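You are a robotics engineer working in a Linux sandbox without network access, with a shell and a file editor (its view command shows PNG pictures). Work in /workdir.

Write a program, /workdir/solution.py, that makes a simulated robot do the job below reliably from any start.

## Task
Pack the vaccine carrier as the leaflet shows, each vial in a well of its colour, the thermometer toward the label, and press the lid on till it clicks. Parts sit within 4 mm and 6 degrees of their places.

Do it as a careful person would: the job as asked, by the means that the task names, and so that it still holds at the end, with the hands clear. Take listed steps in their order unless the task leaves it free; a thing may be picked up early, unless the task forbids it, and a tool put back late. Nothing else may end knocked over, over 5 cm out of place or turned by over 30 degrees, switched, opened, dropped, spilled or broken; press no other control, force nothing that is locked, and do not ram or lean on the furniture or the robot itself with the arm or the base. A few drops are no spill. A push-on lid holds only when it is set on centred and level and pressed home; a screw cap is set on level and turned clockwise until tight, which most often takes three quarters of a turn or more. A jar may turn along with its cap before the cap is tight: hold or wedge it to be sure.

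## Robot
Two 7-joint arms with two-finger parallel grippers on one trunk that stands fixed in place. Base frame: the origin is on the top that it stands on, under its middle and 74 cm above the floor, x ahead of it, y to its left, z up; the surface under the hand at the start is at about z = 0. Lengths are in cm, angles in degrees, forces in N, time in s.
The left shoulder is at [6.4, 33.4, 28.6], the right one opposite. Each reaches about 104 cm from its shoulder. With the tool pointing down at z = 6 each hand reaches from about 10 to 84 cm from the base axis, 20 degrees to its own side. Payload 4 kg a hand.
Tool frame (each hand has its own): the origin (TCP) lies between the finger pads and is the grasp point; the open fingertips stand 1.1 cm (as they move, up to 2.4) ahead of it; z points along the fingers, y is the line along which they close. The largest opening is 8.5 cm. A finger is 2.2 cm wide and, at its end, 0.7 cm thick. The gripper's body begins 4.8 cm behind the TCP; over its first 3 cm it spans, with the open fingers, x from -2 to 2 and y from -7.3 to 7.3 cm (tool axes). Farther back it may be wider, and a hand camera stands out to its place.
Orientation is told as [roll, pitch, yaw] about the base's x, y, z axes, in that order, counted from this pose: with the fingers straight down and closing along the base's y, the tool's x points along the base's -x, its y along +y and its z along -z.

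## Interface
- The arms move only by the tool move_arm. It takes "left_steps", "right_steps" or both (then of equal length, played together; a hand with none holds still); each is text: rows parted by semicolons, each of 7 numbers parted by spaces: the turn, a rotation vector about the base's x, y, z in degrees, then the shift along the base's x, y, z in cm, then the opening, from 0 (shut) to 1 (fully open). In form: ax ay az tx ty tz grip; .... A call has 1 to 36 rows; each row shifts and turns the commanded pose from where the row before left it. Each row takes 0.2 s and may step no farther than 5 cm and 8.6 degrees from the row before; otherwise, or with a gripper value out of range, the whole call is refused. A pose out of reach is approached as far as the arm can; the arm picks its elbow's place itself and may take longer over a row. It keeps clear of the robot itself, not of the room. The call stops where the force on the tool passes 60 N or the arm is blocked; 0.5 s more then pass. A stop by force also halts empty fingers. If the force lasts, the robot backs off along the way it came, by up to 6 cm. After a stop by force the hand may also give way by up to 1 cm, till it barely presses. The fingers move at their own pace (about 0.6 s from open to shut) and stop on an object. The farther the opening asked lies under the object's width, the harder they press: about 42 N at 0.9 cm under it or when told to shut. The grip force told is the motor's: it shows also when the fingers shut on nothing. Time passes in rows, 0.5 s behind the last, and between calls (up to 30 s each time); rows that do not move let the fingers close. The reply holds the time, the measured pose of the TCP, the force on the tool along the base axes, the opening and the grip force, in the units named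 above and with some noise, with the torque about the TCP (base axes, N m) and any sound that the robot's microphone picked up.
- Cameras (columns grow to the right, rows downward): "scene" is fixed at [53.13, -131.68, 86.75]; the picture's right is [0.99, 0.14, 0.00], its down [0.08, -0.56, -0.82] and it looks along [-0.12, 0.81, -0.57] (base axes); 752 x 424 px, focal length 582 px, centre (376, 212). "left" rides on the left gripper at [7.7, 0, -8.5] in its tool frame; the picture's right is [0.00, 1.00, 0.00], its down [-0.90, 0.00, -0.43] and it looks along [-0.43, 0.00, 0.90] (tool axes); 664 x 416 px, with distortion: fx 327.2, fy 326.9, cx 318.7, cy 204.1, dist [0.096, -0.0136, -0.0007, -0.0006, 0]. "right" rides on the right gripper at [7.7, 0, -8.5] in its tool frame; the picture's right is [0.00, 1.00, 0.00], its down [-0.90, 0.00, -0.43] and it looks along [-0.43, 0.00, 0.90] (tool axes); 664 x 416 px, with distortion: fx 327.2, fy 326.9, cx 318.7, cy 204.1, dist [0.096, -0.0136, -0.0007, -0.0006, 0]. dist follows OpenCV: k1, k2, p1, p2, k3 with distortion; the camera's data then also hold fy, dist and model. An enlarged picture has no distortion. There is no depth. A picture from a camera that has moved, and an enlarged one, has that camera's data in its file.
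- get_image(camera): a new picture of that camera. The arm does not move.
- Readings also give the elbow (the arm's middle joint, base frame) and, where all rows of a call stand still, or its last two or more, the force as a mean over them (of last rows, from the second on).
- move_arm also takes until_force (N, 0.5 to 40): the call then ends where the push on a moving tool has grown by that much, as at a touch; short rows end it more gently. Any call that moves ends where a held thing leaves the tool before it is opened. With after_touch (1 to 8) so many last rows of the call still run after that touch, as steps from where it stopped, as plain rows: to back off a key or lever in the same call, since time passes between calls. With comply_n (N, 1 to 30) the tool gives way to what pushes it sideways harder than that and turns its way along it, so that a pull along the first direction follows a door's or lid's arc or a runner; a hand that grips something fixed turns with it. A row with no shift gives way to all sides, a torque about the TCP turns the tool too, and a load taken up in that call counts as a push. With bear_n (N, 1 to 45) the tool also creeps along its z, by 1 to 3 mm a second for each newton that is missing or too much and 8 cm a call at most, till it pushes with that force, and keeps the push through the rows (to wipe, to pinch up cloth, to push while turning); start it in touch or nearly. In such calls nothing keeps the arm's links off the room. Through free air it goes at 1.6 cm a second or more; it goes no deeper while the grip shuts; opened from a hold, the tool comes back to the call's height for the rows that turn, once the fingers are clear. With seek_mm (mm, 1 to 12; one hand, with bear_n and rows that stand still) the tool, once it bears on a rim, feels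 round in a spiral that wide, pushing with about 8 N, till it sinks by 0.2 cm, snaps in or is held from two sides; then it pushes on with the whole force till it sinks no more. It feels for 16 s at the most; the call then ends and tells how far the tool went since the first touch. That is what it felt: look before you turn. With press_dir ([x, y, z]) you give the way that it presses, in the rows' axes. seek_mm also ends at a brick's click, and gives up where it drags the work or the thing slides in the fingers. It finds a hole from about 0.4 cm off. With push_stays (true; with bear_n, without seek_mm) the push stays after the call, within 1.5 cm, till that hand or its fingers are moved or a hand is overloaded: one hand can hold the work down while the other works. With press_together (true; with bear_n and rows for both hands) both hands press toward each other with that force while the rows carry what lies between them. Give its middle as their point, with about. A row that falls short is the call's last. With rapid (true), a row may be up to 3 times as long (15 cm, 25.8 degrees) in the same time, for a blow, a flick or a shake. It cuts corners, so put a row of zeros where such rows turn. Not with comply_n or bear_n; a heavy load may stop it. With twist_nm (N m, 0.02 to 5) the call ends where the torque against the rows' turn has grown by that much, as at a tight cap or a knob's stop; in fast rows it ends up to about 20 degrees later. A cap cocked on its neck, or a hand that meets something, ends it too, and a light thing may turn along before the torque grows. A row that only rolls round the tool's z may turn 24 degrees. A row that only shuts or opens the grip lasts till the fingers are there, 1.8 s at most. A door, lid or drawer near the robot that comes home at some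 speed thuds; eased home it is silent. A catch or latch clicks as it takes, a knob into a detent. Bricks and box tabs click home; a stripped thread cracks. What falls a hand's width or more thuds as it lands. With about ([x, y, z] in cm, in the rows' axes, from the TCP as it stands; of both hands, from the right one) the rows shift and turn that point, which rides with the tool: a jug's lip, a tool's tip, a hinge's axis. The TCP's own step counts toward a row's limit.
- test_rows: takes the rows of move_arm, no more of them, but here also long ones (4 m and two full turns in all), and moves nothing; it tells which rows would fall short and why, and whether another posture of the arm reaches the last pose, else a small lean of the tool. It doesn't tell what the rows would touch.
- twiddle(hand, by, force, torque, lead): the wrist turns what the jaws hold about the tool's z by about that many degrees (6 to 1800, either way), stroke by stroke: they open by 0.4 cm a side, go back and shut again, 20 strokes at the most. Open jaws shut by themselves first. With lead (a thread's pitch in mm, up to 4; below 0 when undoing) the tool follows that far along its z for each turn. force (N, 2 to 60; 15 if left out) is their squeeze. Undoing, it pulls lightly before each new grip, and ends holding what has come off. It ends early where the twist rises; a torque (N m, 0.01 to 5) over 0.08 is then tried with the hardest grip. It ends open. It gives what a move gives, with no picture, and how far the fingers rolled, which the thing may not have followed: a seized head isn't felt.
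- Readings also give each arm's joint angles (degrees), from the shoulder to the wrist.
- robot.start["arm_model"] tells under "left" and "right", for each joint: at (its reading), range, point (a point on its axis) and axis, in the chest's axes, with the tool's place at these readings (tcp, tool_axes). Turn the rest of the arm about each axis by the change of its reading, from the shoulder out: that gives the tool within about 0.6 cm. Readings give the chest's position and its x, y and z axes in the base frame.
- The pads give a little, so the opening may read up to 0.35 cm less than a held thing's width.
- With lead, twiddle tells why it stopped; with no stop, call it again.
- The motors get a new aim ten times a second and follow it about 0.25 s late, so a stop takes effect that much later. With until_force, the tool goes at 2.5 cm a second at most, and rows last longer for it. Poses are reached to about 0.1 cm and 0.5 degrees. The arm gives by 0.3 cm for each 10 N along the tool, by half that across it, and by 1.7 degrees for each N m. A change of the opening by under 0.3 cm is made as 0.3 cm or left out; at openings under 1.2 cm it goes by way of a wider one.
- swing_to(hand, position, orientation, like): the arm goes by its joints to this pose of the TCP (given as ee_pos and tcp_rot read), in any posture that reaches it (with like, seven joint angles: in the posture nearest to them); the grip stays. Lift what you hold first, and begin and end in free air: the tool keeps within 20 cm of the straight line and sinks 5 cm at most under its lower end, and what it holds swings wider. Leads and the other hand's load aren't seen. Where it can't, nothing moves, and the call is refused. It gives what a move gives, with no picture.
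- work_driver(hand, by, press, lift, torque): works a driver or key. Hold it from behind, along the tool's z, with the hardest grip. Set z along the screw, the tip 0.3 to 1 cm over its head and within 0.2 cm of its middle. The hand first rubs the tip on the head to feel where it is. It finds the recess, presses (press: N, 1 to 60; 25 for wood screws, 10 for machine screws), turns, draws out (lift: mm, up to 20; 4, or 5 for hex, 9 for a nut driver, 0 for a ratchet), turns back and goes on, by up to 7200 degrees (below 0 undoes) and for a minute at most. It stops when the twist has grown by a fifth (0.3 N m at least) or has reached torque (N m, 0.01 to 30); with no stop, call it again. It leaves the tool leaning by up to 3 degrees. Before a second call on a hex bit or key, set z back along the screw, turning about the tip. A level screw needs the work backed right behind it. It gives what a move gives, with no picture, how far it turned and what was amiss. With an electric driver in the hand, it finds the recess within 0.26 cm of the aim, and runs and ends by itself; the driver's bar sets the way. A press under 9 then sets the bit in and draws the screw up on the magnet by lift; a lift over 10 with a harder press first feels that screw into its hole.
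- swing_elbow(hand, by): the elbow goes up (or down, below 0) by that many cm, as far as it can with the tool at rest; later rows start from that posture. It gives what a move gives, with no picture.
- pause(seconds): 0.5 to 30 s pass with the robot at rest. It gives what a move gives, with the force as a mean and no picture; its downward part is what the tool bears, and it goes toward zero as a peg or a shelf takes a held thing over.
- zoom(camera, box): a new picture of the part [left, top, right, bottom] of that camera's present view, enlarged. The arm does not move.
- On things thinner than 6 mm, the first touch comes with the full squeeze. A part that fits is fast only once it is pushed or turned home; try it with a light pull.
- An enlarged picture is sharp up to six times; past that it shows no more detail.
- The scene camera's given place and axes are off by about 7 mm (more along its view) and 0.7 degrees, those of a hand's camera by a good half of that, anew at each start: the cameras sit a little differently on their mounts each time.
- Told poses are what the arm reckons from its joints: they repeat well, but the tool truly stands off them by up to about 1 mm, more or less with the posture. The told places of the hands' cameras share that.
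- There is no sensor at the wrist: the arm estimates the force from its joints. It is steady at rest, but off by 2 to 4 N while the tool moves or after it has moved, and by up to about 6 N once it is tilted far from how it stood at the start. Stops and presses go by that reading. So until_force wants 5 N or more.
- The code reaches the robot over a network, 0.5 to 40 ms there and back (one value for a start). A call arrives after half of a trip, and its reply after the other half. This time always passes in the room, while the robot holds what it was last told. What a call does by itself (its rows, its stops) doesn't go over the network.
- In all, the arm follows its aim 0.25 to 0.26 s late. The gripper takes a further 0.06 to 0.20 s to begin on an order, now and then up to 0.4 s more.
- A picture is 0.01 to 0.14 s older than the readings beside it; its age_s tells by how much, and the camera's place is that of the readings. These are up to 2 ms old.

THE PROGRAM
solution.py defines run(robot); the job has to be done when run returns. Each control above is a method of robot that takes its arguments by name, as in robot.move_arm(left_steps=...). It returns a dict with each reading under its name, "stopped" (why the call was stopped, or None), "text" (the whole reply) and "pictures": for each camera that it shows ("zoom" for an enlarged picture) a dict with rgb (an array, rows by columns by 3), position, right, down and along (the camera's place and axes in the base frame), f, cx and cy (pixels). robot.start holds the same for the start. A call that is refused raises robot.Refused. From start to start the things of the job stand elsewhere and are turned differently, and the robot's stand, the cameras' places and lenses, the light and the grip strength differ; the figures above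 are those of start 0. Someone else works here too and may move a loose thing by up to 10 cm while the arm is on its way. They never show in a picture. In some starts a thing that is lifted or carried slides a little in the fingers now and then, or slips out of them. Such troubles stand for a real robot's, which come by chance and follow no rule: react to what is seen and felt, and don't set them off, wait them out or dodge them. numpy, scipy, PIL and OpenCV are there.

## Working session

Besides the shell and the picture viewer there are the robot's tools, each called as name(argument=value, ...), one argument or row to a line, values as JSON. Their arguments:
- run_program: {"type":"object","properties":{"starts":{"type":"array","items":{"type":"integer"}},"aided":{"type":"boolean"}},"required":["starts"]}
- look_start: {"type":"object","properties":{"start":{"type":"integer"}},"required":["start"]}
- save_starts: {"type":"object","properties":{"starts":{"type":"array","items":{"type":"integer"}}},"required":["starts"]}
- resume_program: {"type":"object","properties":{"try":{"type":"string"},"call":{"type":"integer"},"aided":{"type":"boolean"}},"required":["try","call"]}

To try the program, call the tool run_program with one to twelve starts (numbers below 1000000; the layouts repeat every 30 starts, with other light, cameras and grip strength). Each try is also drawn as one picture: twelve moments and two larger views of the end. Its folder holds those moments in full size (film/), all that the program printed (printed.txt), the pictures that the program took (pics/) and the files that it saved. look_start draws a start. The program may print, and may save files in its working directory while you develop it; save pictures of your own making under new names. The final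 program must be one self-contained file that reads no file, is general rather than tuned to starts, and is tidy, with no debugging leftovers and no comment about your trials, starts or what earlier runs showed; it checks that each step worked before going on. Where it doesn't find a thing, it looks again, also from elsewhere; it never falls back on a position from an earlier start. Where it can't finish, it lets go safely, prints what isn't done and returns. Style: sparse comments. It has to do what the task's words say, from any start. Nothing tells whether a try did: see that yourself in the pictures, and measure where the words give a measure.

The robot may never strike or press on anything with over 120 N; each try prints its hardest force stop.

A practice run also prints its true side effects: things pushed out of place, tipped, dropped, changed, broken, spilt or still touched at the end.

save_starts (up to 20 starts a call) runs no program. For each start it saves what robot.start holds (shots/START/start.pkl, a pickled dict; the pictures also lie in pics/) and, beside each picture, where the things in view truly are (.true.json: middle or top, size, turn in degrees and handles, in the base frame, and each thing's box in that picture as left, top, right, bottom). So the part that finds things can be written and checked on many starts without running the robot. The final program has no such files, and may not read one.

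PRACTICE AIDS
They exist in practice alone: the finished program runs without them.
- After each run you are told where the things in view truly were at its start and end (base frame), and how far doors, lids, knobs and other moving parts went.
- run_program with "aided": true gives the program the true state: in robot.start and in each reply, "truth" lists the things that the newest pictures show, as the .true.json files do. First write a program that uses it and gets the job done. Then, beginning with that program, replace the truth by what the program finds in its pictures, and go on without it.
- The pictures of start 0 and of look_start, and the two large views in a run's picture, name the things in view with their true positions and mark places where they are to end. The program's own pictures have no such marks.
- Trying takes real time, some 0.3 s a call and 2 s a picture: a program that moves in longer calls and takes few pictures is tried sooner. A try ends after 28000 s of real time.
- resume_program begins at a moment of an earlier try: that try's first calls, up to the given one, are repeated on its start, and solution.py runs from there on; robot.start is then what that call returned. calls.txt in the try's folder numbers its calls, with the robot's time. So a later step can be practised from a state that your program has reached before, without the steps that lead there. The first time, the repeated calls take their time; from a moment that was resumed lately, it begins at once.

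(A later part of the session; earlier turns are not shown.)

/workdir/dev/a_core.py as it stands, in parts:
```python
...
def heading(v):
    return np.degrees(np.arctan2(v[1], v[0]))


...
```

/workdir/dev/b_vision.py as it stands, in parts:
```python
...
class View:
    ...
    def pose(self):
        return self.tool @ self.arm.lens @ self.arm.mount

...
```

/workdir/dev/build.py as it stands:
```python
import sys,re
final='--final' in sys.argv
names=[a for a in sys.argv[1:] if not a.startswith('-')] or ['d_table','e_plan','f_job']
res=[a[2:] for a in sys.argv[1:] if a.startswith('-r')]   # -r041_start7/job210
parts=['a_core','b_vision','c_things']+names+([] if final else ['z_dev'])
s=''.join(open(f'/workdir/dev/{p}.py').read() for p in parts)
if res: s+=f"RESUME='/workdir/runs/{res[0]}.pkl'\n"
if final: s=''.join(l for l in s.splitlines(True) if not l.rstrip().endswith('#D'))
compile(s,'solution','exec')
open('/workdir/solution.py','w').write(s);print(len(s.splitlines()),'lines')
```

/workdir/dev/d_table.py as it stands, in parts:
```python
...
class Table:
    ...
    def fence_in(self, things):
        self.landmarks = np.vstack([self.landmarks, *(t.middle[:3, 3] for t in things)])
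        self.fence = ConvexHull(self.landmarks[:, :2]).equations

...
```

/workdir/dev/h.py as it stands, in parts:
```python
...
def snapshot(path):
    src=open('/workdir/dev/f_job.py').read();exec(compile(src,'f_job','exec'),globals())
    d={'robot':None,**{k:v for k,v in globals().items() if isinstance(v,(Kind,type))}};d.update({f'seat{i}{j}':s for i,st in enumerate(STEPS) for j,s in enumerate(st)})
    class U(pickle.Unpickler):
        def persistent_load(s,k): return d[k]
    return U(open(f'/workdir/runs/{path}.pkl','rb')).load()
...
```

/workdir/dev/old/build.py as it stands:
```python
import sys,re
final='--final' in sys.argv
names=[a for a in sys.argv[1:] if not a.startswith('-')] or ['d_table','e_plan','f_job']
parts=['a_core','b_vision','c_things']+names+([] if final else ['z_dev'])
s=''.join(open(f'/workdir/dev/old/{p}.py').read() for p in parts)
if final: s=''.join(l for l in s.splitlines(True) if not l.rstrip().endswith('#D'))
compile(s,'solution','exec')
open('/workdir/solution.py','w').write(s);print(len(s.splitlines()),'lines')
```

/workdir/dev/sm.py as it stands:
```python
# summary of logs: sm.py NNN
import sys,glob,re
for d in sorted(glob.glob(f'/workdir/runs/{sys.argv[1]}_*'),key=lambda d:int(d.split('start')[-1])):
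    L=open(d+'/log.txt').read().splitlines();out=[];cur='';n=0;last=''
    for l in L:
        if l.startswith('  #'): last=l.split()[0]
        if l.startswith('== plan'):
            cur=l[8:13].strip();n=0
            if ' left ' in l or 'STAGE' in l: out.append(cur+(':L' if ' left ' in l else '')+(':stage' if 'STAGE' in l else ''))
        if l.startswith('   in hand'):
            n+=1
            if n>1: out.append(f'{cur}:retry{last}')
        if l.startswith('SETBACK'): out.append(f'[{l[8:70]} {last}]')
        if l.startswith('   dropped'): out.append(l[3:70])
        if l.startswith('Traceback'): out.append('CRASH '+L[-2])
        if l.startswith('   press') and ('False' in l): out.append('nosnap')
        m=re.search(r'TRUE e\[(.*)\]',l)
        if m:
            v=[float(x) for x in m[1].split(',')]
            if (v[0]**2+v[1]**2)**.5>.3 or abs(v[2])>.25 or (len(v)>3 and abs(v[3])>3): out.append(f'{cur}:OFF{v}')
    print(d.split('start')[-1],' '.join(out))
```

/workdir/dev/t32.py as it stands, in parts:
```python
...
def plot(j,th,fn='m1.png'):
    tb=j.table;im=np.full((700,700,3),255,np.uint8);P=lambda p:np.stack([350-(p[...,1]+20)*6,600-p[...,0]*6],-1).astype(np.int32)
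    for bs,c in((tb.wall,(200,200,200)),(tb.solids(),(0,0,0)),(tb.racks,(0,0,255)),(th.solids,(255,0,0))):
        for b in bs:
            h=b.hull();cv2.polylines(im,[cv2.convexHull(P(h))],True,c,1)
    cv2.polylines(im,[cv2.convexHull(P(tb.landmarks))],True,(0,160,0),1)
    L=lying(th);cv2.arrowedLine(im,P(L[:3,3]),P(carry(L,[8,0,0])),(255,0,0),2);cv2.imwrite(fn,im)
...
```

View /workdir/runs/045_start5/film.png

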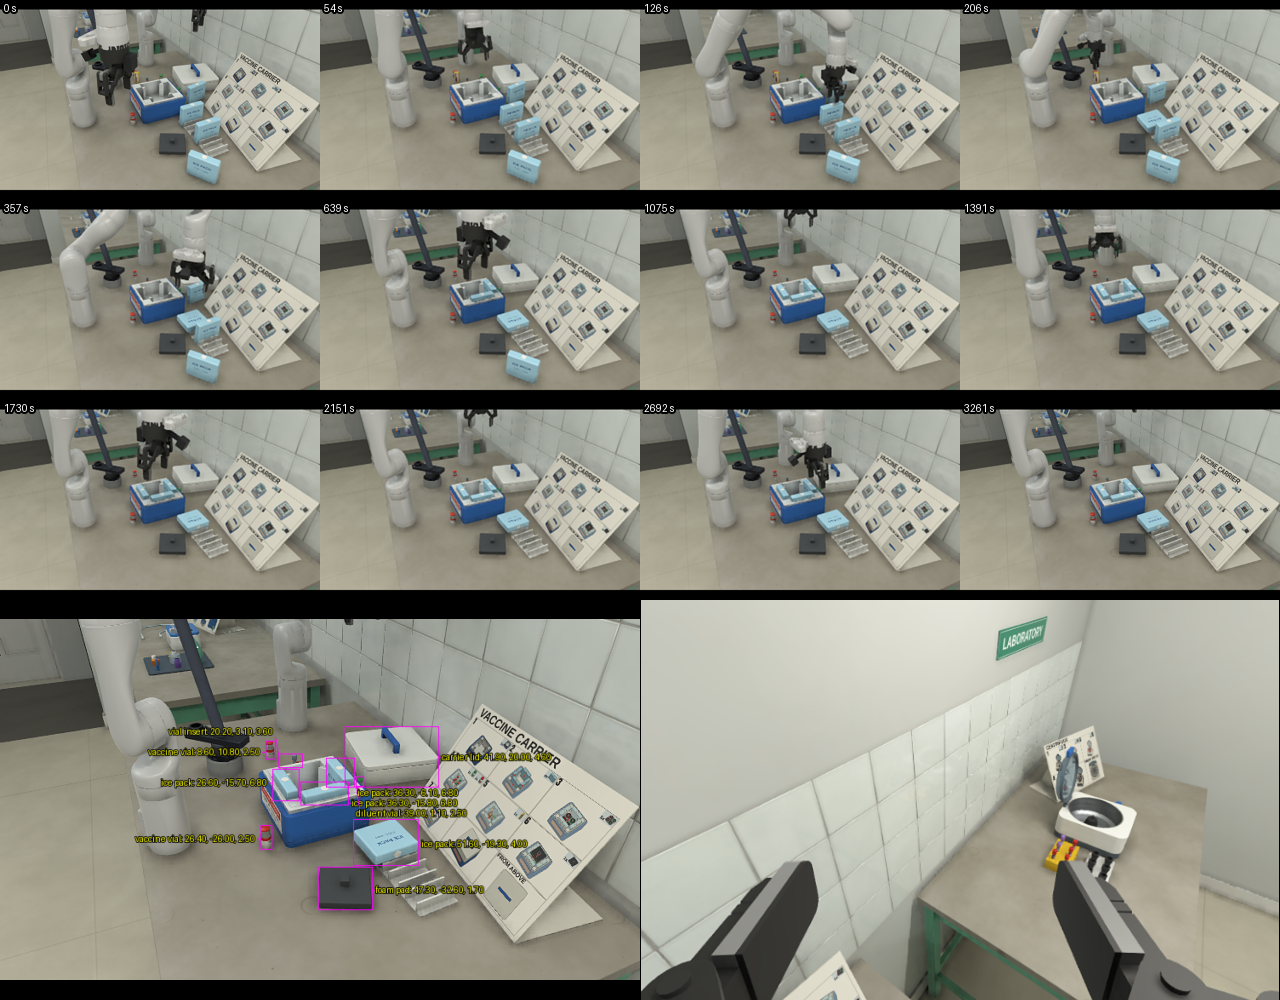

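```bash
cd /workdir/dev; cat t32.py; grep -n 'stock\|right pack' ../runs/045_start5/log.txt | cut -c1-420 | head
```

```text
from h import *
import glob,sys
def plot(j,th,fn='m1.png'):
    tb=j.table;im=np.full((700,700,3),255,np.uint8);P=lambda p:np.stack([350-(p[...,1]+20)*6,600-p[...,0]*6],-1).astype(np.int32)
    for bs,c in((tb.wall,(200,200,200)),(tb.solids(),(0,0,0)),(tb.racks,(0,0,255)),(th.solids,(255,0,0))):
        for b in bs:
            h=b.hull();cv2.polylines(im,[cv2.convexHull(P(h))],True,c,1)
    cv2.polylines(im,[cv2.convexHull(P(tb.landmarks))],True,(0,160,0),1)
    L=lying(th);cv2.arrowedLine(im,P(L[:3,3]),P(carry(L,[8,0,0])),(255,0,0),2);cv2.imwrite(fn,im)
if __name__=='__main__':
  fs=sorted(glob.glob(f'/workdir/runs/{sys.argv[1]}/job*.pkl'),key=lambda f:int(f.split('job')[-1][:-4]))
  for f in fs[1:4]:
    j=snapshot(f[14:-4]);tb=j.table;th=[t for t in tb.loose if not t.upright][0];tb.fence_in([th]);tb.racks=tb.racks[:1];obs=tb.solids(th)+tb.racks+tb.wall
    print(f[-10:],th.middle[:3,3].round(1),[(r.pose[:2,3].round(1),round(heading(r.pose[:3,0]))) for r in tb.racks],[round(clearance(carry(lying(th),FOOTPRINT),o,9),1) for o in(tb.racks,tb.leaflet,tb.wall)],tb.overreach(th.middle[None,:3,3]))
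    try: a,G,line,arc=drag_for(tb,j.arms,th,obs,True);print(len(line),line[-1][:2,3],len(arc),heading(line[-1][:3,0]),heading(arc[-1][:3,0]),tilt_of(G@DOWN))
    except Setback as e: print(e)
  plot(j,th)
88:stock [('lid', 42.0, 20.1, 4.8, 0), ('ice ', 61.5, -43.0, 4.9, 0), ('ice ', 47.8, 2.1, 4.9, 0), ('ice ', 59.1, -24.5, 5.2, 0), ('ice ', 51.7, -19.4, 4.1, 90), ('vial', 20.1, 3.2, 3.7, 0), ('foam', 47.3, -32.6, 1.7, 0), ('vacc', 8.6, 10.9, 2.5, 0), ('vacc', 26.4, -26.0, 2.5, 0), ('dilu', 39.1, 1.1, 2.6, 0), ('dilu', 36.7, 6.3, 1.3, 91)] 1 0
210:stock [('lid', 42.0, 20.0, 4.6, 0), ('ice ', 51.7, -19.4, 4.0, 90), ('vial', 20.2, 3.1, 3.6, 0), ('foam', 47.3, -32.7, 1.6, 0), ('vacc', 8.6, 10.9, 2.5, 0), ('vacc', 26.4, -26.0, 2.5, 0), ('dilu', 39.1, 1.1, 2.4, 0), ('dilu', 36.7, 6.2, 1.0, 88)] 1 3
212:== right pack [51.66, -19.4, 3.99] 90.02 DRAG
279:stock [('lid', 42.0, 20.0, 4.7, 0), ('ice ', 51.6, -19.4, 3.9, 90), ('vial', 20.1, 3.1, 3.6, 0), ('foam', 47.3, -32.8, 1.5, 0), ('vacc', 26.4, -26.0, 2.5, 0), ('vacc', 8.5, 10.9, 2.4, 0), ('dilu', 39.1, 1.1, 2.5, 0), ('dilu', 36.6, 6.2, 1.1, 88)] 1 3
281:== right pack [51.64, -19.4, 3.93] 90.23 DRAG
351:stock [('lid', 42.0, 20.0, 4.7, 0), ('ice ', 51.7, -19.4, 4.0, 90), ('vial', 20.2, 3.1, 3.6, 0), ('foam', 47.3, -32.7, 1.6, 0), ('vacc', 8.6, 11.0, 2.4, 0), ('vacc', 26.4, -26.0, 2.6, 0), ('dilu', 39.1, 1.1, 2.5, 0), ('dilu', 36.7, 6.2, 1.3, 94)] 1 3
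353:== right pack [51.66, -19.4, 3.98] 90.41 DRAG
426:stock [('lid', 42.0, 20.0, 4.6, 0), ('ice ', 51.7, -19.4, 4.0, 90), ('vial', 20.1, 3.1, 3.6, 0), ('foam', 47.3, -32.8, 1.6, 0), ('vacc', 8.6, 10.9, 2.5, 0), ('vacc', 26.4, -26.0, 2.5, 0), ('dilu', 39.1, 1.1, 2.4, 0), ('dilu', 36.7, 6.2, 1.0, 88)] 1 3
428:== right pack [51.66, -19.41, 3.95] 90.51 DRAG
501:stock [('lid', 42.0, 20.0, 4.7, 0), ('ice ', 51.6, -19.4, 4.0, 90), ('vial', 20.2, 3.1, 3.6, 0), ('foam', 47.3, -32.7, 1.6, 0), ('vacc', 8.6, 10.9, 2.5, 0), ('vacc', 26.4, -26.0, 2.6, 0), ('dilu', 39.1, 1.1, 2.5, 0), ('dilu', 36.7, 6.1, 1.1, 89)] 1 3
```

```bash
cd /workdir/dev; cat > t33.py <<'E'
from t32 import *
j=snapshot('045_start5/job488');tb=j.table;th=[t for t in tb.loose if t.kind is ice_pack][0];tb.fence_in([th])
print([(r.pose[:2,3].round(1),round(heading(r.pose[:3,0]))) for r in tb.racks])
plot(j,th)
E
python3 t33.py
```

```text
[(array([ 65.8, -30.7]), 140), (array([ 61.4, -26.7]), 136), (array([ 57. , -22.3]), 136)]
```

View /workdir/dev/m1.png

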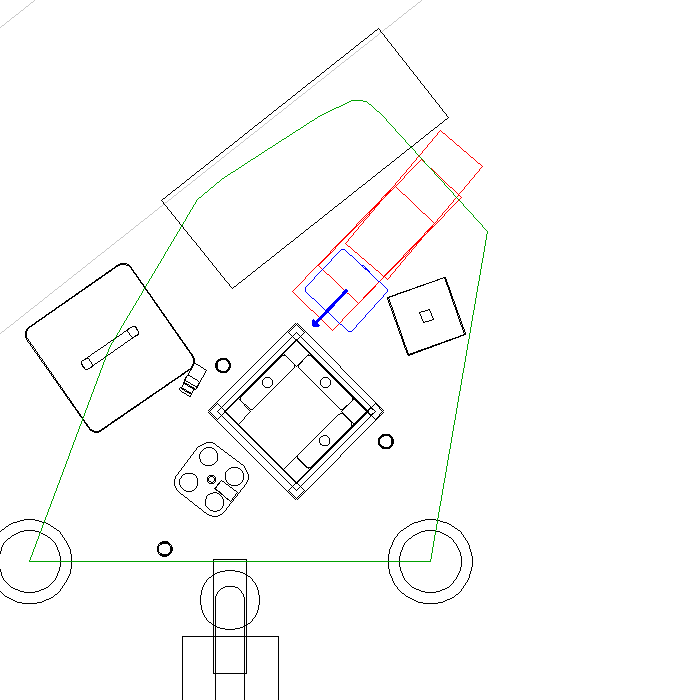

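```bash
cd /workdir/dev; python3 sm.py 042 | cut -c1-400; python3 build.py
```

```text
1 
3 foam:L
7 dilue:stage [the right arm was stopped: fell short #54] dilue:stage
8 ice p:OFF[-9.59, -0.16, -0.04, -90.0] ice p:OFF[0.02, 9.58, -0.04, -90.0] [the vial insert is not where it was #34]
10 ice p:retry#32 [the right arm was stopped: fell short #38]
13 [no foam pad is to be seen #78]
14 dilue:OFF[-0.27, 0.26, 0.0] [the carrier is not where it was #56] [the right arm was stopped: fell short #79]
15 [the right arm was stopped: fell short #13] [the right arm was stopped: fell short #23] [a toppled ice pack had to be righted first #52] [the right arm was stopped: fell short #65] [the toppled ice pack is boxed in #78] [the toppled ice pack is boxed in #94] [the toppled ice pack is boxed in #110] [the toppled ice pack is boxed in #126] [the toppled ice pack is boxed in #139] [the toppled ice p
17 dropped at [30.19, -9.68, 16.15] 0.0 24.2 [the ice pack slipped out of the fingers #16] [the thermometer does not sit in its place #70] foam:L dropped at [24.98, -34.28, 24.01] 1.2 0.0 [the foam pad slipped out of the fingers #87] foam:L
19 ice p:OFF[-0.25, -0.18, -0.04, 0.3] dilue:L foam:OFF[-0.74, 0.69, -0.2, -0.8] [the foam pad does not sit in its place #72] foam:OFF[-0.78, 0.69, -0.2, -0.8] foam:OFF[0.44, -0.5, 0.1, 0.3] [the foam pad does not sit in its place #89] foam:OFF[0.38, -0.48, 0.1, 0.2] [no foam pad is to be seen #109] foam:OFF[0.39, -0.49, 0.1, 0.1] [the foam pad does not sit in its place #133] [the foam pad is not 
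21 ice p:OFF[0.37, -0.09, -0.04, -0.6] foam:L
24 vial:retry#37 vacci:L [the thermometer does not sit in its place #68] [the foam pad does not sit in its place #82]
1735 lines
```

run_program(
  starts=[30,32,34,35,36,39,41,42,48,50,52,53],
  aided=true,
)

```text
start 30: the program ran to its end; ended at 779 s after 458 calls; force stops 0; side effects: none; picture: runs/046_start30/film.png
truly, at the start (base frame, cm): ice pack middle [48.8, -23.4, 5.2], turned 51.0 degrees; ice pack middle [53.4, -27.2, 5.2], turned 51.0 degrees; ice pack middle [58.0, -57.1, 4.8], turned -44.0 degrees; ice pack middle [46.6, -50.0, 4.8], turned -49.0 degrees; vial insert middle [13.1, -7.0, 3.6], turned -28.0 degrees; vaccine vial middle [9.2, 2.5, 2.5], turned 22.0 degrees; vaccine vial middle [16.9, 14.0, 2.5], turned 66.0 degrees; diluent vial middle [13.7, -27.5, 2.5], turned -5.0 degrees; diluent vial middle [22.4, 1.5, 2.5], turned 18.0 degrees; thermometer middle [10.7, 9.1, 3.4], turned -14.0 degrees; foam pad middle [24.0, -42.3, 1.7], turned -159.0 degrees; carrier lid middle [43.5, 7.6, 4.6], turned -142.0 degrees; vaccine carrier middle [31.5, -18.0, 4.9], turned -45.0 degrees; ice pack rack middle [55.7, -29.1, 1.3], turned -39.0 degrees; leaflet middle [73.3, -18.6, 13.3], turned -53.0 degrees
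truly, at the end (base frame, cm): ice pack middle [36.4, -13.3, 6.8], turned -45.0 degrees; ice pack middle [36.4, -22.8, 6.8], turned -135.0 degrees; carrier lid middle [31.5, -18.0, 13.3], turned -45.0 degrees; vaccine carrier middle [31.5, -18.0, 4.9], turned -45.0 degrees; ice pack rack middle [55.6, -29.1, 1.3], turned -40.0 degrees
Setback: the ice pack is not where it was.
Setback: the ice pack slipped out of the fingers.
The carrier is packed and its lid has clicked shut.

start 32: the program ran to its end; ended at 1082 s after 624 calls; force stops 0; side effects: none; picture: runs/046_start32/film.png
truly, at the start (base frame, cm): ice pack middle [61.6, -37.8, 5.2], turned 46.0 degrees; ice pack middle [54.4, -28.0, 5.2], turned 45.0 degrees; ice pack middle [58.7, -32.3, 5.2], turned 45.0 degrees; ice pack middle [31.9, -44.3, 4.8], turned -163.0 degrees; vial insert middle [13.9, -10.8, 3.6], turned -40.0 degrees; vaccine vial middle [24.2, 17.0, 2.5], turned -49.0 degrees; vaccine vial middle [20.3, 14.7, 2.5], turned -142.0 degrees; diluent vial middle [44.0, -8.2, 2.5], turned -158.0 degrees; diluent vial middle [20.7, -1.6, 2.5], turned -103.0 degrees; thermometer middle [11.4, 4.9, 3.4], turned -19.0 degrees; foam pad middle [42.0, -34.3, 1.7], turned -40.0 degrees; carrier lid middle [40.1, 10.4, 4.6], turned -58.0 degrees; vaccine carrier middle [31.5, -18.0, 4.9], turned -45.0 degrees; leaflet middle [73.2, -19.8, 13.3], turned -49.0 degrees
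truly, at the end (base frame, cm): ice pack middle [36.3, -13.1, 6.8], turned 135.0 degrees; ice pack middle [36.3, -22.8, 6.8], turned -135.0 degrees; ice pack middle [26.6, -13.1, 6.8], turned 45.0 degrees; ice pack middle [26.6, -22.8, 6.8], turned 135.0 degrees; diluent vial middle [35.3, -17.9, 4.9], turned -69.0 degrees; foam pad middle [31.3, -17.8, 11.4], turned -135.0 degrees; carrier lid middle [31.5, -18.0, 13.3], turned 135.0 degrees; vaccine carrier middle [31.5, -18.0, 4.9], turned -45.0 degrees; ice pack rack middle [56.5, -30.1, 1.3], turned -45.0 degrees
Setback: the foam pad is not where it was.
Setback: the foam pad does not sit in its place.
Setback: the foam pad does not sit in its place.
Setback: the foam pad is not where it was.
Setback: the foam pad does not sit in its place.
The carrier is packed and its lid has clicked shut.

start 34: the program ran to its end; ended at 1875 s after 979 calls; force stops 0; side effects: none; picture: runs/046_start34/film.png
truly, at the start (base frame, cm): ice pack middle [49.9, -23.5, 5.2], turned 43.0 degrees; ice pack middle [54.0, -27.9, 5.2], turned 43.0 degrees; ice pack middle [58.0, -32.4, 5.2], turned 43.0 degrees; ice pack middle [70.1, -45.5, 4.8], turned 61.0 degrees; vial insert middle [15.3, -6.2, 3.6], turned -18.0 degrees; vaccine vial middle [25.4, 4.0, 2.5], turned 175.0 degrees; vaccine vial middle [25.5, 17.5, 2.5], turned -64.0 degrees; diluent vial middle [17.5, 14.3, 2.5], turned -137.0 degrees; diluent vial middle [11.9, 15.9, 2.5], turned 50.0 degrees; thermometer middle [10.5, 5.3, 3.4], turned 34.0 degrees; foam pad middle [42.0, -38.0, 1.7], turned -140.0 degrees; carrier lid middle [43.5, 8.9, 4.6], turned -44.0 degrees; vaccine carrier middle [31.5, -18.0, 4.9], turned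 -45.0 degrees; ice pack rack middle [56.0, -30.1, 1.3], turned -47.0 degrees
truly, at the end (base frame, cm): ice pack middle [26.2, -22.4, 6.8], turned -45.0 degrees; ice pack middle [26.3, -12.7, 6.8], turned -135.0 degrees; ice pack middle [35.8, -22.4, 6.8], turned -135.0 degrees; ice pack middle [35.8, -12.7, 6.8], turned 135.0 degrees; foam pad middle [32.1, -18.7, 10.0], turned -45.0 degrees; carrier lid middle [43.5, 8.9, 4.6], turned -44.0 degrees; vaccine carrier middle [31.0, -17.6, 4.9], turned -45.0 degrees; ice pack rack middle [56.0, -30.1, 1.3], turned -48.0 degrees
Setback: the ice pack slipped out of the fingers.
Setback: the foam pad does not sit in its place.
Setback: the foam pad slipped out of the fingers.
Setback: the fingers did not close on the foam pad.
Setback: the foam pad is not where it was.
Setback: the right arm was stopped: stopped in row 9 (right hand): the force on the tool changed by as much as was asked; the commanded pose now lies on the row's line, as far along as the tool got.
Setback: the fingers did not close on the foam pad.
Setback: the fingers did not close on the foam pad.
Setback: the foam pad is not where it was.
Setback: the foam pad is not where it was.
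Setback: the fingers did not close on the foam pad.
Setback: the right arm was stopped: stopped in row 8 (right hand): the force on the tool changed by as much as was asked; the commanded pose now lies on the row's line, as far along as the tool got.
Setback: the foam pad is not where it was.
Setback: the fingers did not close on the foam pad.
Giving up. Not packed: foam pad, lid

start 35: the program ran to its end; ended at 2417 s after 890 calls; force stops 0; side effects: none; picture: runs/046_start35/film.png
truly, at the start (base frame, cm): ice pack middle [50.2, -16.2, 5.2], turned 47.0 degrees; ice pack middle [47.5, 2.0, 4.8], turned 58.0 degrees; ice pack middle [59.0, -24.4, 5.2], turned 47.0 degrees; ice pack middle [61.7, -42.8, 4.8], turned -7.0 degrees; vial insert middle [20.1, 2.9, 3.6], turned -38.0 degrees; vaccine vial middle [8.6, 10.8, 2.5], turned 79.0 degrees; vaccine vial middle [26.4, -26.0, 2.5], turned 136.0 degrees; diluent vial middle [24.7, 12.0, 2.5], turned -164.0 degrees; diluent vial middle [38.3, 2.2, 2.5], turned 162.0 degrees; thermometer middle [11.9, 6.9, 3.4], turned 9.0 degrees; foam pad middle [47.3, -32.6, 1.7], turned -160.0 degrees; carrier lid middle [41.9, 20.0, 4.6], turned -55.0 degrees; leaflet middle [73.6, -11.6, 13.3], turned -51.0 degrees; ice pack rack middle [56.8, -22.4, 1.3], turned -43.0 degrees; vaccine carrier middle [31.5, -11.0, 4.9], turned -45.0 degrees
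truly, at the end (base frame, cm): ice pack middle [36.3, -6.0, 6.8], turned 135.0 degrees; ice pack middle [50.2, 4.6, 1.4], turned 50.0 degrees; ice pack middle [36.4, -15.8, 6.8], turned 45.0 degrees; ice pack middle [26.6, -15.8, 6.8], turned 135.0 degrees; vial insert middle [20.1, 2.9, 3.6], turned -38.0 degrees; vaccine vial middle [8.6, 10.8, 2.5], turned 79.0 degrees; vaccine vial middle [26.4, -26.0, 2.5], turned 136.0 degrees; diluent vial middle [24.7, 12.0, 2.5], turned -164.0 degrees; diluent vial middle [38.3, 2.2, 2.5], turned 162.0 degrees; thermometer middle [11.9, 6.9, 3.4], turned 9.0 degrees; foam pad middle [47.3, -32.6, 1.7], turned -160.0 degrees; carrier lid middle [41.9, 20.0, 4.6], turned -55.0 degrees
Setback: the foam pad is not where it was.
Setback: the ice pack slipped out of the fingers.
Setback: the ice pack slipped out of the fingers.
Setback: no ice pack is to be seen.
Setback: no ice pack is to be seen.
Setback: no ice pack is to be seen.
Setback: no ice pack is to be seen.
Setback: no ice pack is to be seen.
Setback: no ice pack is to be seen.
Setback: no ice pack is to be seen.
Setback: no ice pack is to be seen.
Setback: no ice pack is to be seen.
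Setback: no ice pack is to be seen.
Setback: no ice pack is to be seen.
Setback: no ice pack is to be seen.
Setback: no ice pack is to be seen.
Giving up. Not packed: ice pack, vial insert, vaccine vial, vaccine vial, diluent vial, diluent vial, thermometer, foam pad, lid

start 36: the program ran to its end; ended at 853 s after 494 calls; force stops 0; side effects: none; picture: runs/046_start36/film.png
truly, at the start (base frame, cm): ice pack middle [48.5, -17.6, 5.2], turned 45.0 degrees; ice pack middle [65.2, -45.9, 4.8], turned -20.0 degrees; ice pack middle [57.0, -26.1, 5.2], turned 45.0 degrees; ice pack middle [48.5, -42.3, 4.8], turned -87.0 degrees; vial insert middle [11.6, -17.1, 3.6], turned 118.0 degrees; vaccine vial middle [34.4, 27.7, 2.5], turned 92.0 degrees; vaccine vial middle [23.1, 6.9, 2.5], turned -25.0 degrees; diluent vial middle [17.9, 8.5, 2.5], turned 78.0 degrees; diluent vial middle [25.5, 11.7, 2.5], turned -60.0 degrees; thermometer middle [15.2, 17.6, 3.4], turned 20.0 degrees; foam pad middle [26.8, -31.3, 1.7], turned -129.0 degrees; carrier lid middle [44.3, 14.9, 4.6], turned -50.0 degrees; ice pack rack middle [54.8, -23.9, 1.3], turned -45.0 degrees; vaccine carrier middle [31.5, -11.0, 4.9], turned -45.0 degrees; leaflet middle [71.6, -10.5, 13.3], turned -49.0 degrees
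truly, at the end (base frame, cm): ice pack middle [36.3, -6.0, 6.8], turned 135.0 degrees; ice pack middle [26.7, -15.7, 6.8], turned 135.0 degrees; ice pack middle [36.3, -15.8, 6.8], turned -135.0 degrees; ice pack middle [26.7, -6.1, 6.8], turned -135.0 degrees; vial insert middle [31.6, -11.0, 5.6], turned -45.0 degrees; vaccine vial middle [27.8, -11.1, 4.9], turned 155.0 degrees; foam pad middle [31.6, -11.0, 11.4], turned 135.0 degrees; carrier lid middle [31.5, -11.0, 13.3], turned -45.0 degrees; vaccine carrier middle [31.5, -11.0, 4.9], turned -45.0 degrees; ice pack rack middle [54.8, -23.9, 1.3], turned -45.0 degrees
Setback: the foam pad does not sit in its place.
Setback: the foam pad does not sit in its place.
The carrier is packed and its lid has clicked shut.

start 39: the program ran to its end; ended at 856 s after 489 calls; force stops 0; side effects: none; picture: runs/046_start39/film.png
truly, at the start (base frame, cm): ice pack middle [50.5, -1.3, 4.8], turned 174.0 degrees; ice pack middle [44.0, -50.4, 4.8], turned 89.0 degrees; ice pack middle [58.7, -31.6, 5.2], turned 46.0 degrees; ice pack middle [65.3, -48.5, 4.8], turned -149.0 degrees; vial insert middle [11.7, -6.2, 3.6], turned -45.0 degrees; vaccine vial middle [46.9, -8.3, 2.5], turned -54.0 degrees; vaccine vial middle [24.2, 4.7, 2.5], turned -88.0 degrees; diluent vial middle [11.9, 16.5, 2.5], turned -103.0 degrees; diluent vial middle [22.8, -30.4, 2.5], turned -30.0 degrees; thermometer middle [8.2, 7.6, 3.4], turned 17.0 degrees; foam pad middle [38.0, -37.7, 1.7], turned 128.0 degrees; carrier lid middle [37.2, 14.7, 4.6], turned 143.0 degrees; ice pack rack middle [56.6, -29.5, 1.3], turned -44.0 degrees; vaccine carrier middle [31.5, -18.0, 4.9], turned -45.0 degrees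; leaflet middle [73.7, -19.8, 13.3], turned -51.0 degrees
truly, at the end (base frame, cm): ice pack middle [26.7, -22.8, 6.8], turned -45.0 degrees; ice pack middle [36.3, -13.2, 6.8], turned 135.0 degrees; ice pack middle [36.4, -22.8, 6.8], turned -135.0 degrees; ice pack middle [26.7, -13.2, 6.8], turned 45.0 degrees; vial insert middle [31.5, -18.2, 5.6], turned -44.0 degrees; vaccine vial middle [27.7, -18.3, 4.9], turned -159.0 degrees; vaccine vial middle [31.4, -14.3, 4.9], turned 3.0 degrees; diluent vial middle [31.6, -21.9, 4.9], turned -12.0 degrees; diluent vial middle [35.2, -18.1, 4.9], turned 104.0 degrees; foam pad middle [31.3, -17.9, 11.4], turned 45.0 degrees; carrier lid middle [31.5, -18.0, 13.3], turned -45.0 degrees; vaccine carrier middle [31.5, -18.0, 4.9], turned -45.0 degrees; ice pack rack middle [56.5, -29.5, 1.3], turned -44.0 degrees
Setback: the foam pad does not sit in its place.
The carrier is packed and its lid has clicked shut.

start 41: the program ran to its end; ended at 787 s after 465 calls; force stops 0; side effects: none; picture: runs/046_start41/film.png
truly, at the start (base frame, cm): ice pack middle [46.2, -26.7, 5.2], turned 38.0 degrees; ice pack middle [49.9, -31.5, 5.2], turned 38.0 degrees; ice pack middle [60.3, -53.7, 4.8], turned -146.0 degrees; ice pack middle [57.2, -41.0, 5.2], turned 38.0 degrees; vial insert middle [13.0, -7.5, 3.6], turned -47.0 degrees; vaccine vial middle [48.6, -14.3, 2.5], turned -19.0 degrees; diluent vial middle [8.0, 1.3, 2.5], turned -159.0 degrees; diluent vial middle [26.8, 3.6, 2.5], turned 46.0 degrees; thermometer middle [17.4, 4.4, 3.4], turned 45.0 degrees; foam pad middle [30.3, -45.6, 1.7], turned -79.0 degrees; carrier lid middle [41.1, 10.0, 4.6], turned -51.0 degrees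; ice pack rack middle [51.7, -33.8, 1.3], turned -52.0 degrees; vaccine carrier middle [31.5, -18.0, 4.9], turned -45.0 degrees; leaflet middle [77.4, -23.7, 13.3], turned -53.0 degrees
truly, at the end (base frame, cm): ice pack middle [26.6, -13.2, 6.8], turned 45.0 degrees; ice pack middle [26.7, -22.9, 6.8], turned -45.0 degrees; ice pack middle [36.2, -13.2, 6.8], turned -45.0 degrees; ice pack middle [36.3, -22.9, 6.8], turned -135.0 degrees; vaccine vial middle [27.6, -18.2, 4.9], turned -79.0 degrees; foam pad middle [31.8, -18.1, 11.4], turned -135.0 degrees; carrier lid middle [31.5, -18.0, 13.3], turned 135.0 degrees; vaccine carrier middle [31.5, -18.0, 4.9], turned -45.0 degrees; ice pack rack middle [51.7, -33.8, 1.3], turned -52.0 degrees
Setback: the foam pad does not sit in its place.
The carrier is packed and its lid has clicked shut.

start 42: the program ran to its end; ended at 791 s after 457 calls; force stops 0; side effects: none; picture: runs/046_start42/film.png
truly, at the start (base frame, cm): ice pack middle [49.0, -25.0, 5.2], turned 49.0 degrees; ice pack middle [53.5, -29.0, 5.2], turned 49.0 degrees; ice pack middle [64.5, -51.4, 4.8], turned 70.0 degrees; ice pack middle [62.6, -36.9, 5.2], turned 49.0 degrees; vial insert middle [14.2, -9.7, 3.6], turned -43.0 degrees; vaccine vial middle [48.6, -4.9, 2.5], turned 133.0 degrees; diluent vial middle [8.8, -2.8, 2.5], turned -55.0 degrees; diluent vial middle [14.3, 17.8, 2.5], turned -150.0 degrees; thermometer middle [16.3, 0.5, 3.4], turned 23.0 degrees; foam pad middle [40.2, -41.3, 1.7], turned -71.0 degrees; carrier lid middle [43.8, 12.6, 4.6], turned 42.0 degrees; vaccine carrier middle [31.5, -18.0, 4.9], turned -45.0 degrees; leaflet middle [76.7, -24.5, 13.3], turned -47.0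 degrees; ice pack rack middle [55.8, -30.9, 1.3], turned -41.0 degrees
truly, at the end (base frame, cm): ice pack middle [26.7, -13.2, 6.8], turned -135.0 degrees; ice pack middle [26.7, -22.9, 6.8], turned 135.0 degrees; ice pack middle [36.3, -13.1, 6.8], turned -45.0 degrees; vaccine vial middle [27.7, -18.1, 4.9], turned -148.0 degrees; carrier lid middle [31.5, -18.0, 13.3], turned 135.0 degrees; vaccine carrier middle [31.5, -18.0, 4.9], turned -45.0 degrees; ice pack rack middle [55.8, -30.9, 1.3], turned -41.0 degrees
Setback: the foam pad does not sit in its place.
The carrier is packed and its lid has clicked shut.

start 48: the program ran to its end; ended at 701 s after 400 calls; force stops 0; side effects: none; picture: runs/046_start48/film.png
truly, at the start (base frame, cm): ice pack middle [40.1, -34.1, 5.2], turned -2.0 degrees; ice pack middle [55.5, -12.9, 4.8], turned 112.0 degrees; ice pack middle [39.7, -46.1, 5.2], turned -2.0 degrees; ice pack middle [26.3, -51.8, 4.8], turned -155.0 degrees; vial insert middle [20.4, 3.4, 3.6], turned 173.0 degrees; vaccine vial middle [37.9, -0.6, 2.5], turned -75.0 degrees; vaccine vial middle [48.7, -10.8, 2.5], turned -122.0 degrees; diluent vial middle [45.1, -4.9, 2.5], turned 65.0 degrees; diluent vial middle [63.7, -14.4, 2.5], turned -102.0 degrees; thermometer middle [36.6, 15.6, 3.4], turned -5.0 degrees; foam pad middle [24.1, -40.0, 1.7], turned 165.0 degrees; carrier lid middle [56.7, 11.6, 4.6], turned -7.0 degrees; vaccine carrier middle [29.5, -15.0, 4.9], turned -90.0 degrees; leaflet middle [58.9, -45.2, 13.3], turned -96.0 degrees; ice pack rack middle [39.8, -43.1, 1.3], turned -92.0 degrees
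truly, at the end (base frame, cm): carrier lid middle [29.5, -15.0, 13.3], turned -90.0 degrees; vaccine carrier middle [29.5, -15.0, 4.9], turned -90.0 degrees; ice pack rack middle [39.8, -43.1, 1.3], turned -92.0 degrees
The carrier is packed and its lid has clicked shut.

start 50: the program ran to its end; ended at 985 s after 576 calls; force stops 0; side effects: none; picture: runs/046_start50/film.png
truly, at the start (base frame, cm): ice pack middle [50.1, -21.8, 5.2], turned 42.0 degrees; ice pack middle [48.3, -45.0, 4.8], turned -113.0 degrees; ice pack middle [50.9, -29.0, 5.1], turned -140.0 degrees; ice pack middle [61.0, -51.8, 4.8], turned 74.0 degrees; vial insert middle [10.3, -7.1, 3.6], turned -54.0 degrees; vaccine vial middle [0.1, 12.2, 2.5], turned 33.0 degrees; vaccine vial middle [21.2, -28.9, 2.5], turned 171.0 degrees; diluent vial middle [6.7, 12.5, 2.5], turned 158.0 degrees; thermometer middle [16.6, 3.4, 3.4], turned 40.0 degrees; foam pad middle [37.5, -39.1, 1.7], turned 45.0 degrees; carrier lid middle [41.3, 8.3, 4.6], turned -142.0 degrees; leaflet middle [73.6, -18.6, 13.3], turned -51.0 degrees; vaccine carrier middle [31.5, -18.0, 4.9], turned -45.0 degrees; ice pack rack middle [56.1, -28.5, 1.3], turned -48.0 degrees
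truly, at the end (base frame, cm): ice pack middle [26.6, -13.2, 6.8], turned 45.0 degrees; ice pack middle [36.3, -13.1, 6.8], turned -45.0 degrees; ice pack middle [26.7, -22.8, 6.8], turned 135.0 degrees; ice pack middle [36.4, -22.8, 6.8], turned 45.0 degrees; vial insert middle [31.5, -17.9, 5.6], turned -45.0 degrees; vaccine vial middle [31.5, -14.1, 4.9], turned -73.0 degrees; vaccine vial middle [27.8, -17.9, 4.9], turned 110.0 degrees; diluent vial middle [35.4, -18.0, 4.9], turned -124.0 degrees; diluent vial middle [31.5, -21.7, 4.9], turned -112.0 degrees; thermometer middle [29.3, -20.1, 5.8], turned 45.0 degrees; foam pad middle [31.6, -17.9, 11.4], turned -44.0 degrees; carrier lid middle [31.5, -18.0, 13.3], turned -45.0 degrees; vaccine carrier middle [31.5, -18.0, 4.9], turned -45.0 degrees; ice pack rack middle [56.1, -28.5, 1.3], turned -48.0 degrees
Setback: the foam pad is not where it was.
Setback: the foam pad does not sit in its place.
Setback: the foam pad does not sit in its place.
The carrier is packed and its lid has clicked shut.

start 52: the program ran to its end; ended at 760 s after 440 calls; force stops 0; side effects: none; picture: runs/046_start52/film.png
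truly, at the start (base frame, cm): ice pack middle [48.6, 0.5, 4.8], turned -121.0 degrees; ice pack middle [54.6, -21.3, 5.2], turned 40.0 degrees; ice pack middle [67.4, -26.6, 4.8], turned -49.0 degrees; ice pack middle [50.8, -38.3, 4.8], turned -6.0 degrees; vial insert middle [14.1, 1.6, 3.6], turned -50.0 degrees; vaccine vial middle [23.5, -25.5, 2.5], turned 100.0 degrees; vaccine vial middle [58.5, 10.9, 2.5], turned 28.0 degrees; diluent vial middle [9.7, -18.4, 2.5], turned -124.0 degrees; diluent vial middle [23.7, 7.2, 2.5], turned 35.0 degrees; thermometer middle [19.4, 12.2, 3.4], turned -4.0 degrees; foam pad middle [40.9, -29.1, 1.7], turned -102.0 degrees; carrier lid middle [37.3, 17.8, 4.6], turned 130.0 degrees; vaccine carrier middle [31.5, -11.0, 4.9], turned -45.0 degrees; ice pack rack middle [56.5, -23.6, 1.3], turned -50.0 degrees; leaflet middle [73.6, -11.6, 13.3], turned -51.0 degrees
truly, at the end (base frame, cm): ice pack middle [36.2, -15.8, 6.8], turned -135.0 degrees; ice pack middle [36.2, -6.1, 6.8], turned 135.0 degrees; ice pack middle [26.6, -6.1, 6.8], turned 45.0 degrees; ice pack middle [26.7, -15.8, 6.8], turned -45.0 degrees; vial insert middle [31.6, -10.9, 5.6], turned -45.0 degrees; vaccine vial middle [31.6, -7.1, 4.9], turned -139.0 degrees; vaccine vial middle [27.7, -11.0, 4.9], turned -123.0 degrees; diluent vial middle [35.4, -10.9, 4.9], turned -18.0 degrees; diluent vial middle [31.6, -14.7, 4.9], turned -10.0 degrees; thermometer middle [29.4, -13.1, 5.8], turned 45.0 degrees; foam pad middle [31.5, -11.0, 11.4], turned -45.0 degrees; carrier lid middle [31.5, -11.0, 13.3], turned -45.0 degrees; vaccine carrier middle [31.5, -11.0, 4.9], turned -45.0 degrees; ice pack rack middle [56.5, -23.6, 1.3], turned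 -50.0 degrees
The carrier is packed and its lid has clicked shut.

start 53: the program ran to its end; ended at 688 s after 404 calls; force stops 0; side effects: none; picture: runs/046_start53/film.png
truly, at the start (base frame, cm): ice pack middle [49.8, -16.4, 5.2], turned 47.0 degrees; ice pack middle [54.2, -20.5, 5.2], turned 47.0 degrees; ice pack middle [58.6, -24.6, 5.2], turned 47.0 degrees; ice pack middle [61.1, -42.4, 4.8], turned -133.0 degrees; vial insert middle [16.0, 1.9, 3.6], turned -56.0 degrees; vaccine vial middle [38.2, -25.6, 2.5], turned -140.0 degrees; vaccine vial middle [33.7, 7.1, 2.5], turned -145.0 degrees; diluent vial middle [11.3, 12.1, 2.5], turned 109.0 degrees; diluent vial middle [21.6, 15.8, 2.5], turned 124.0 degrees; thermometer middle [21.6, 8.7, 3.4], turned 32.0 degrees; foam pad middle [42.2, -36.5, 1.7], turned 142.0 degrees; carrier lid middle [49.1, 13.8, 4.6], turned 51.0 degrees; ice pack rack middle [56.4, -22.6, 1.3], turned -43.0 degrees; vaccine carrier middle [31.5, -11.0, 4.9], turned -45.0 degrees; leaflet middle [73.6, -11.6, 13.3], turned -51.0 degrees
truly, at the end (base frame, cm): ice pack middle [36.3, -6.1, 6.8], turned 135.0 degrees; ice pack middle [26.7, -15.7, 6.8], turned -45.0 degrees; ice pack middle [36.2, -15.7, 6.8], turned -135.0 degrees; ice pack middle [26.6, -6.1, 6.8], turned -135.0 degrees; vaccine vial middle [31.6, -7.1, 4.9], turned -155.0 degrees; vaccine vial middle [27.7, -10.8, 4.9], turned 168.0 degrees; foam pad middle [31.6, -10.8, 11.4], turned 45.0 degrees; carrier lid middle [31.5, -11.0, 13.3], turned 135.0 degrees; vaccine carrier middle [31.5, -11.0, 4.9], turned -45.0 degrees; ice pack rack middle [56.4, -22.6, 1.3], turned -43.0 degrees
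The carrier is packed and its lid has clicked shut.
```

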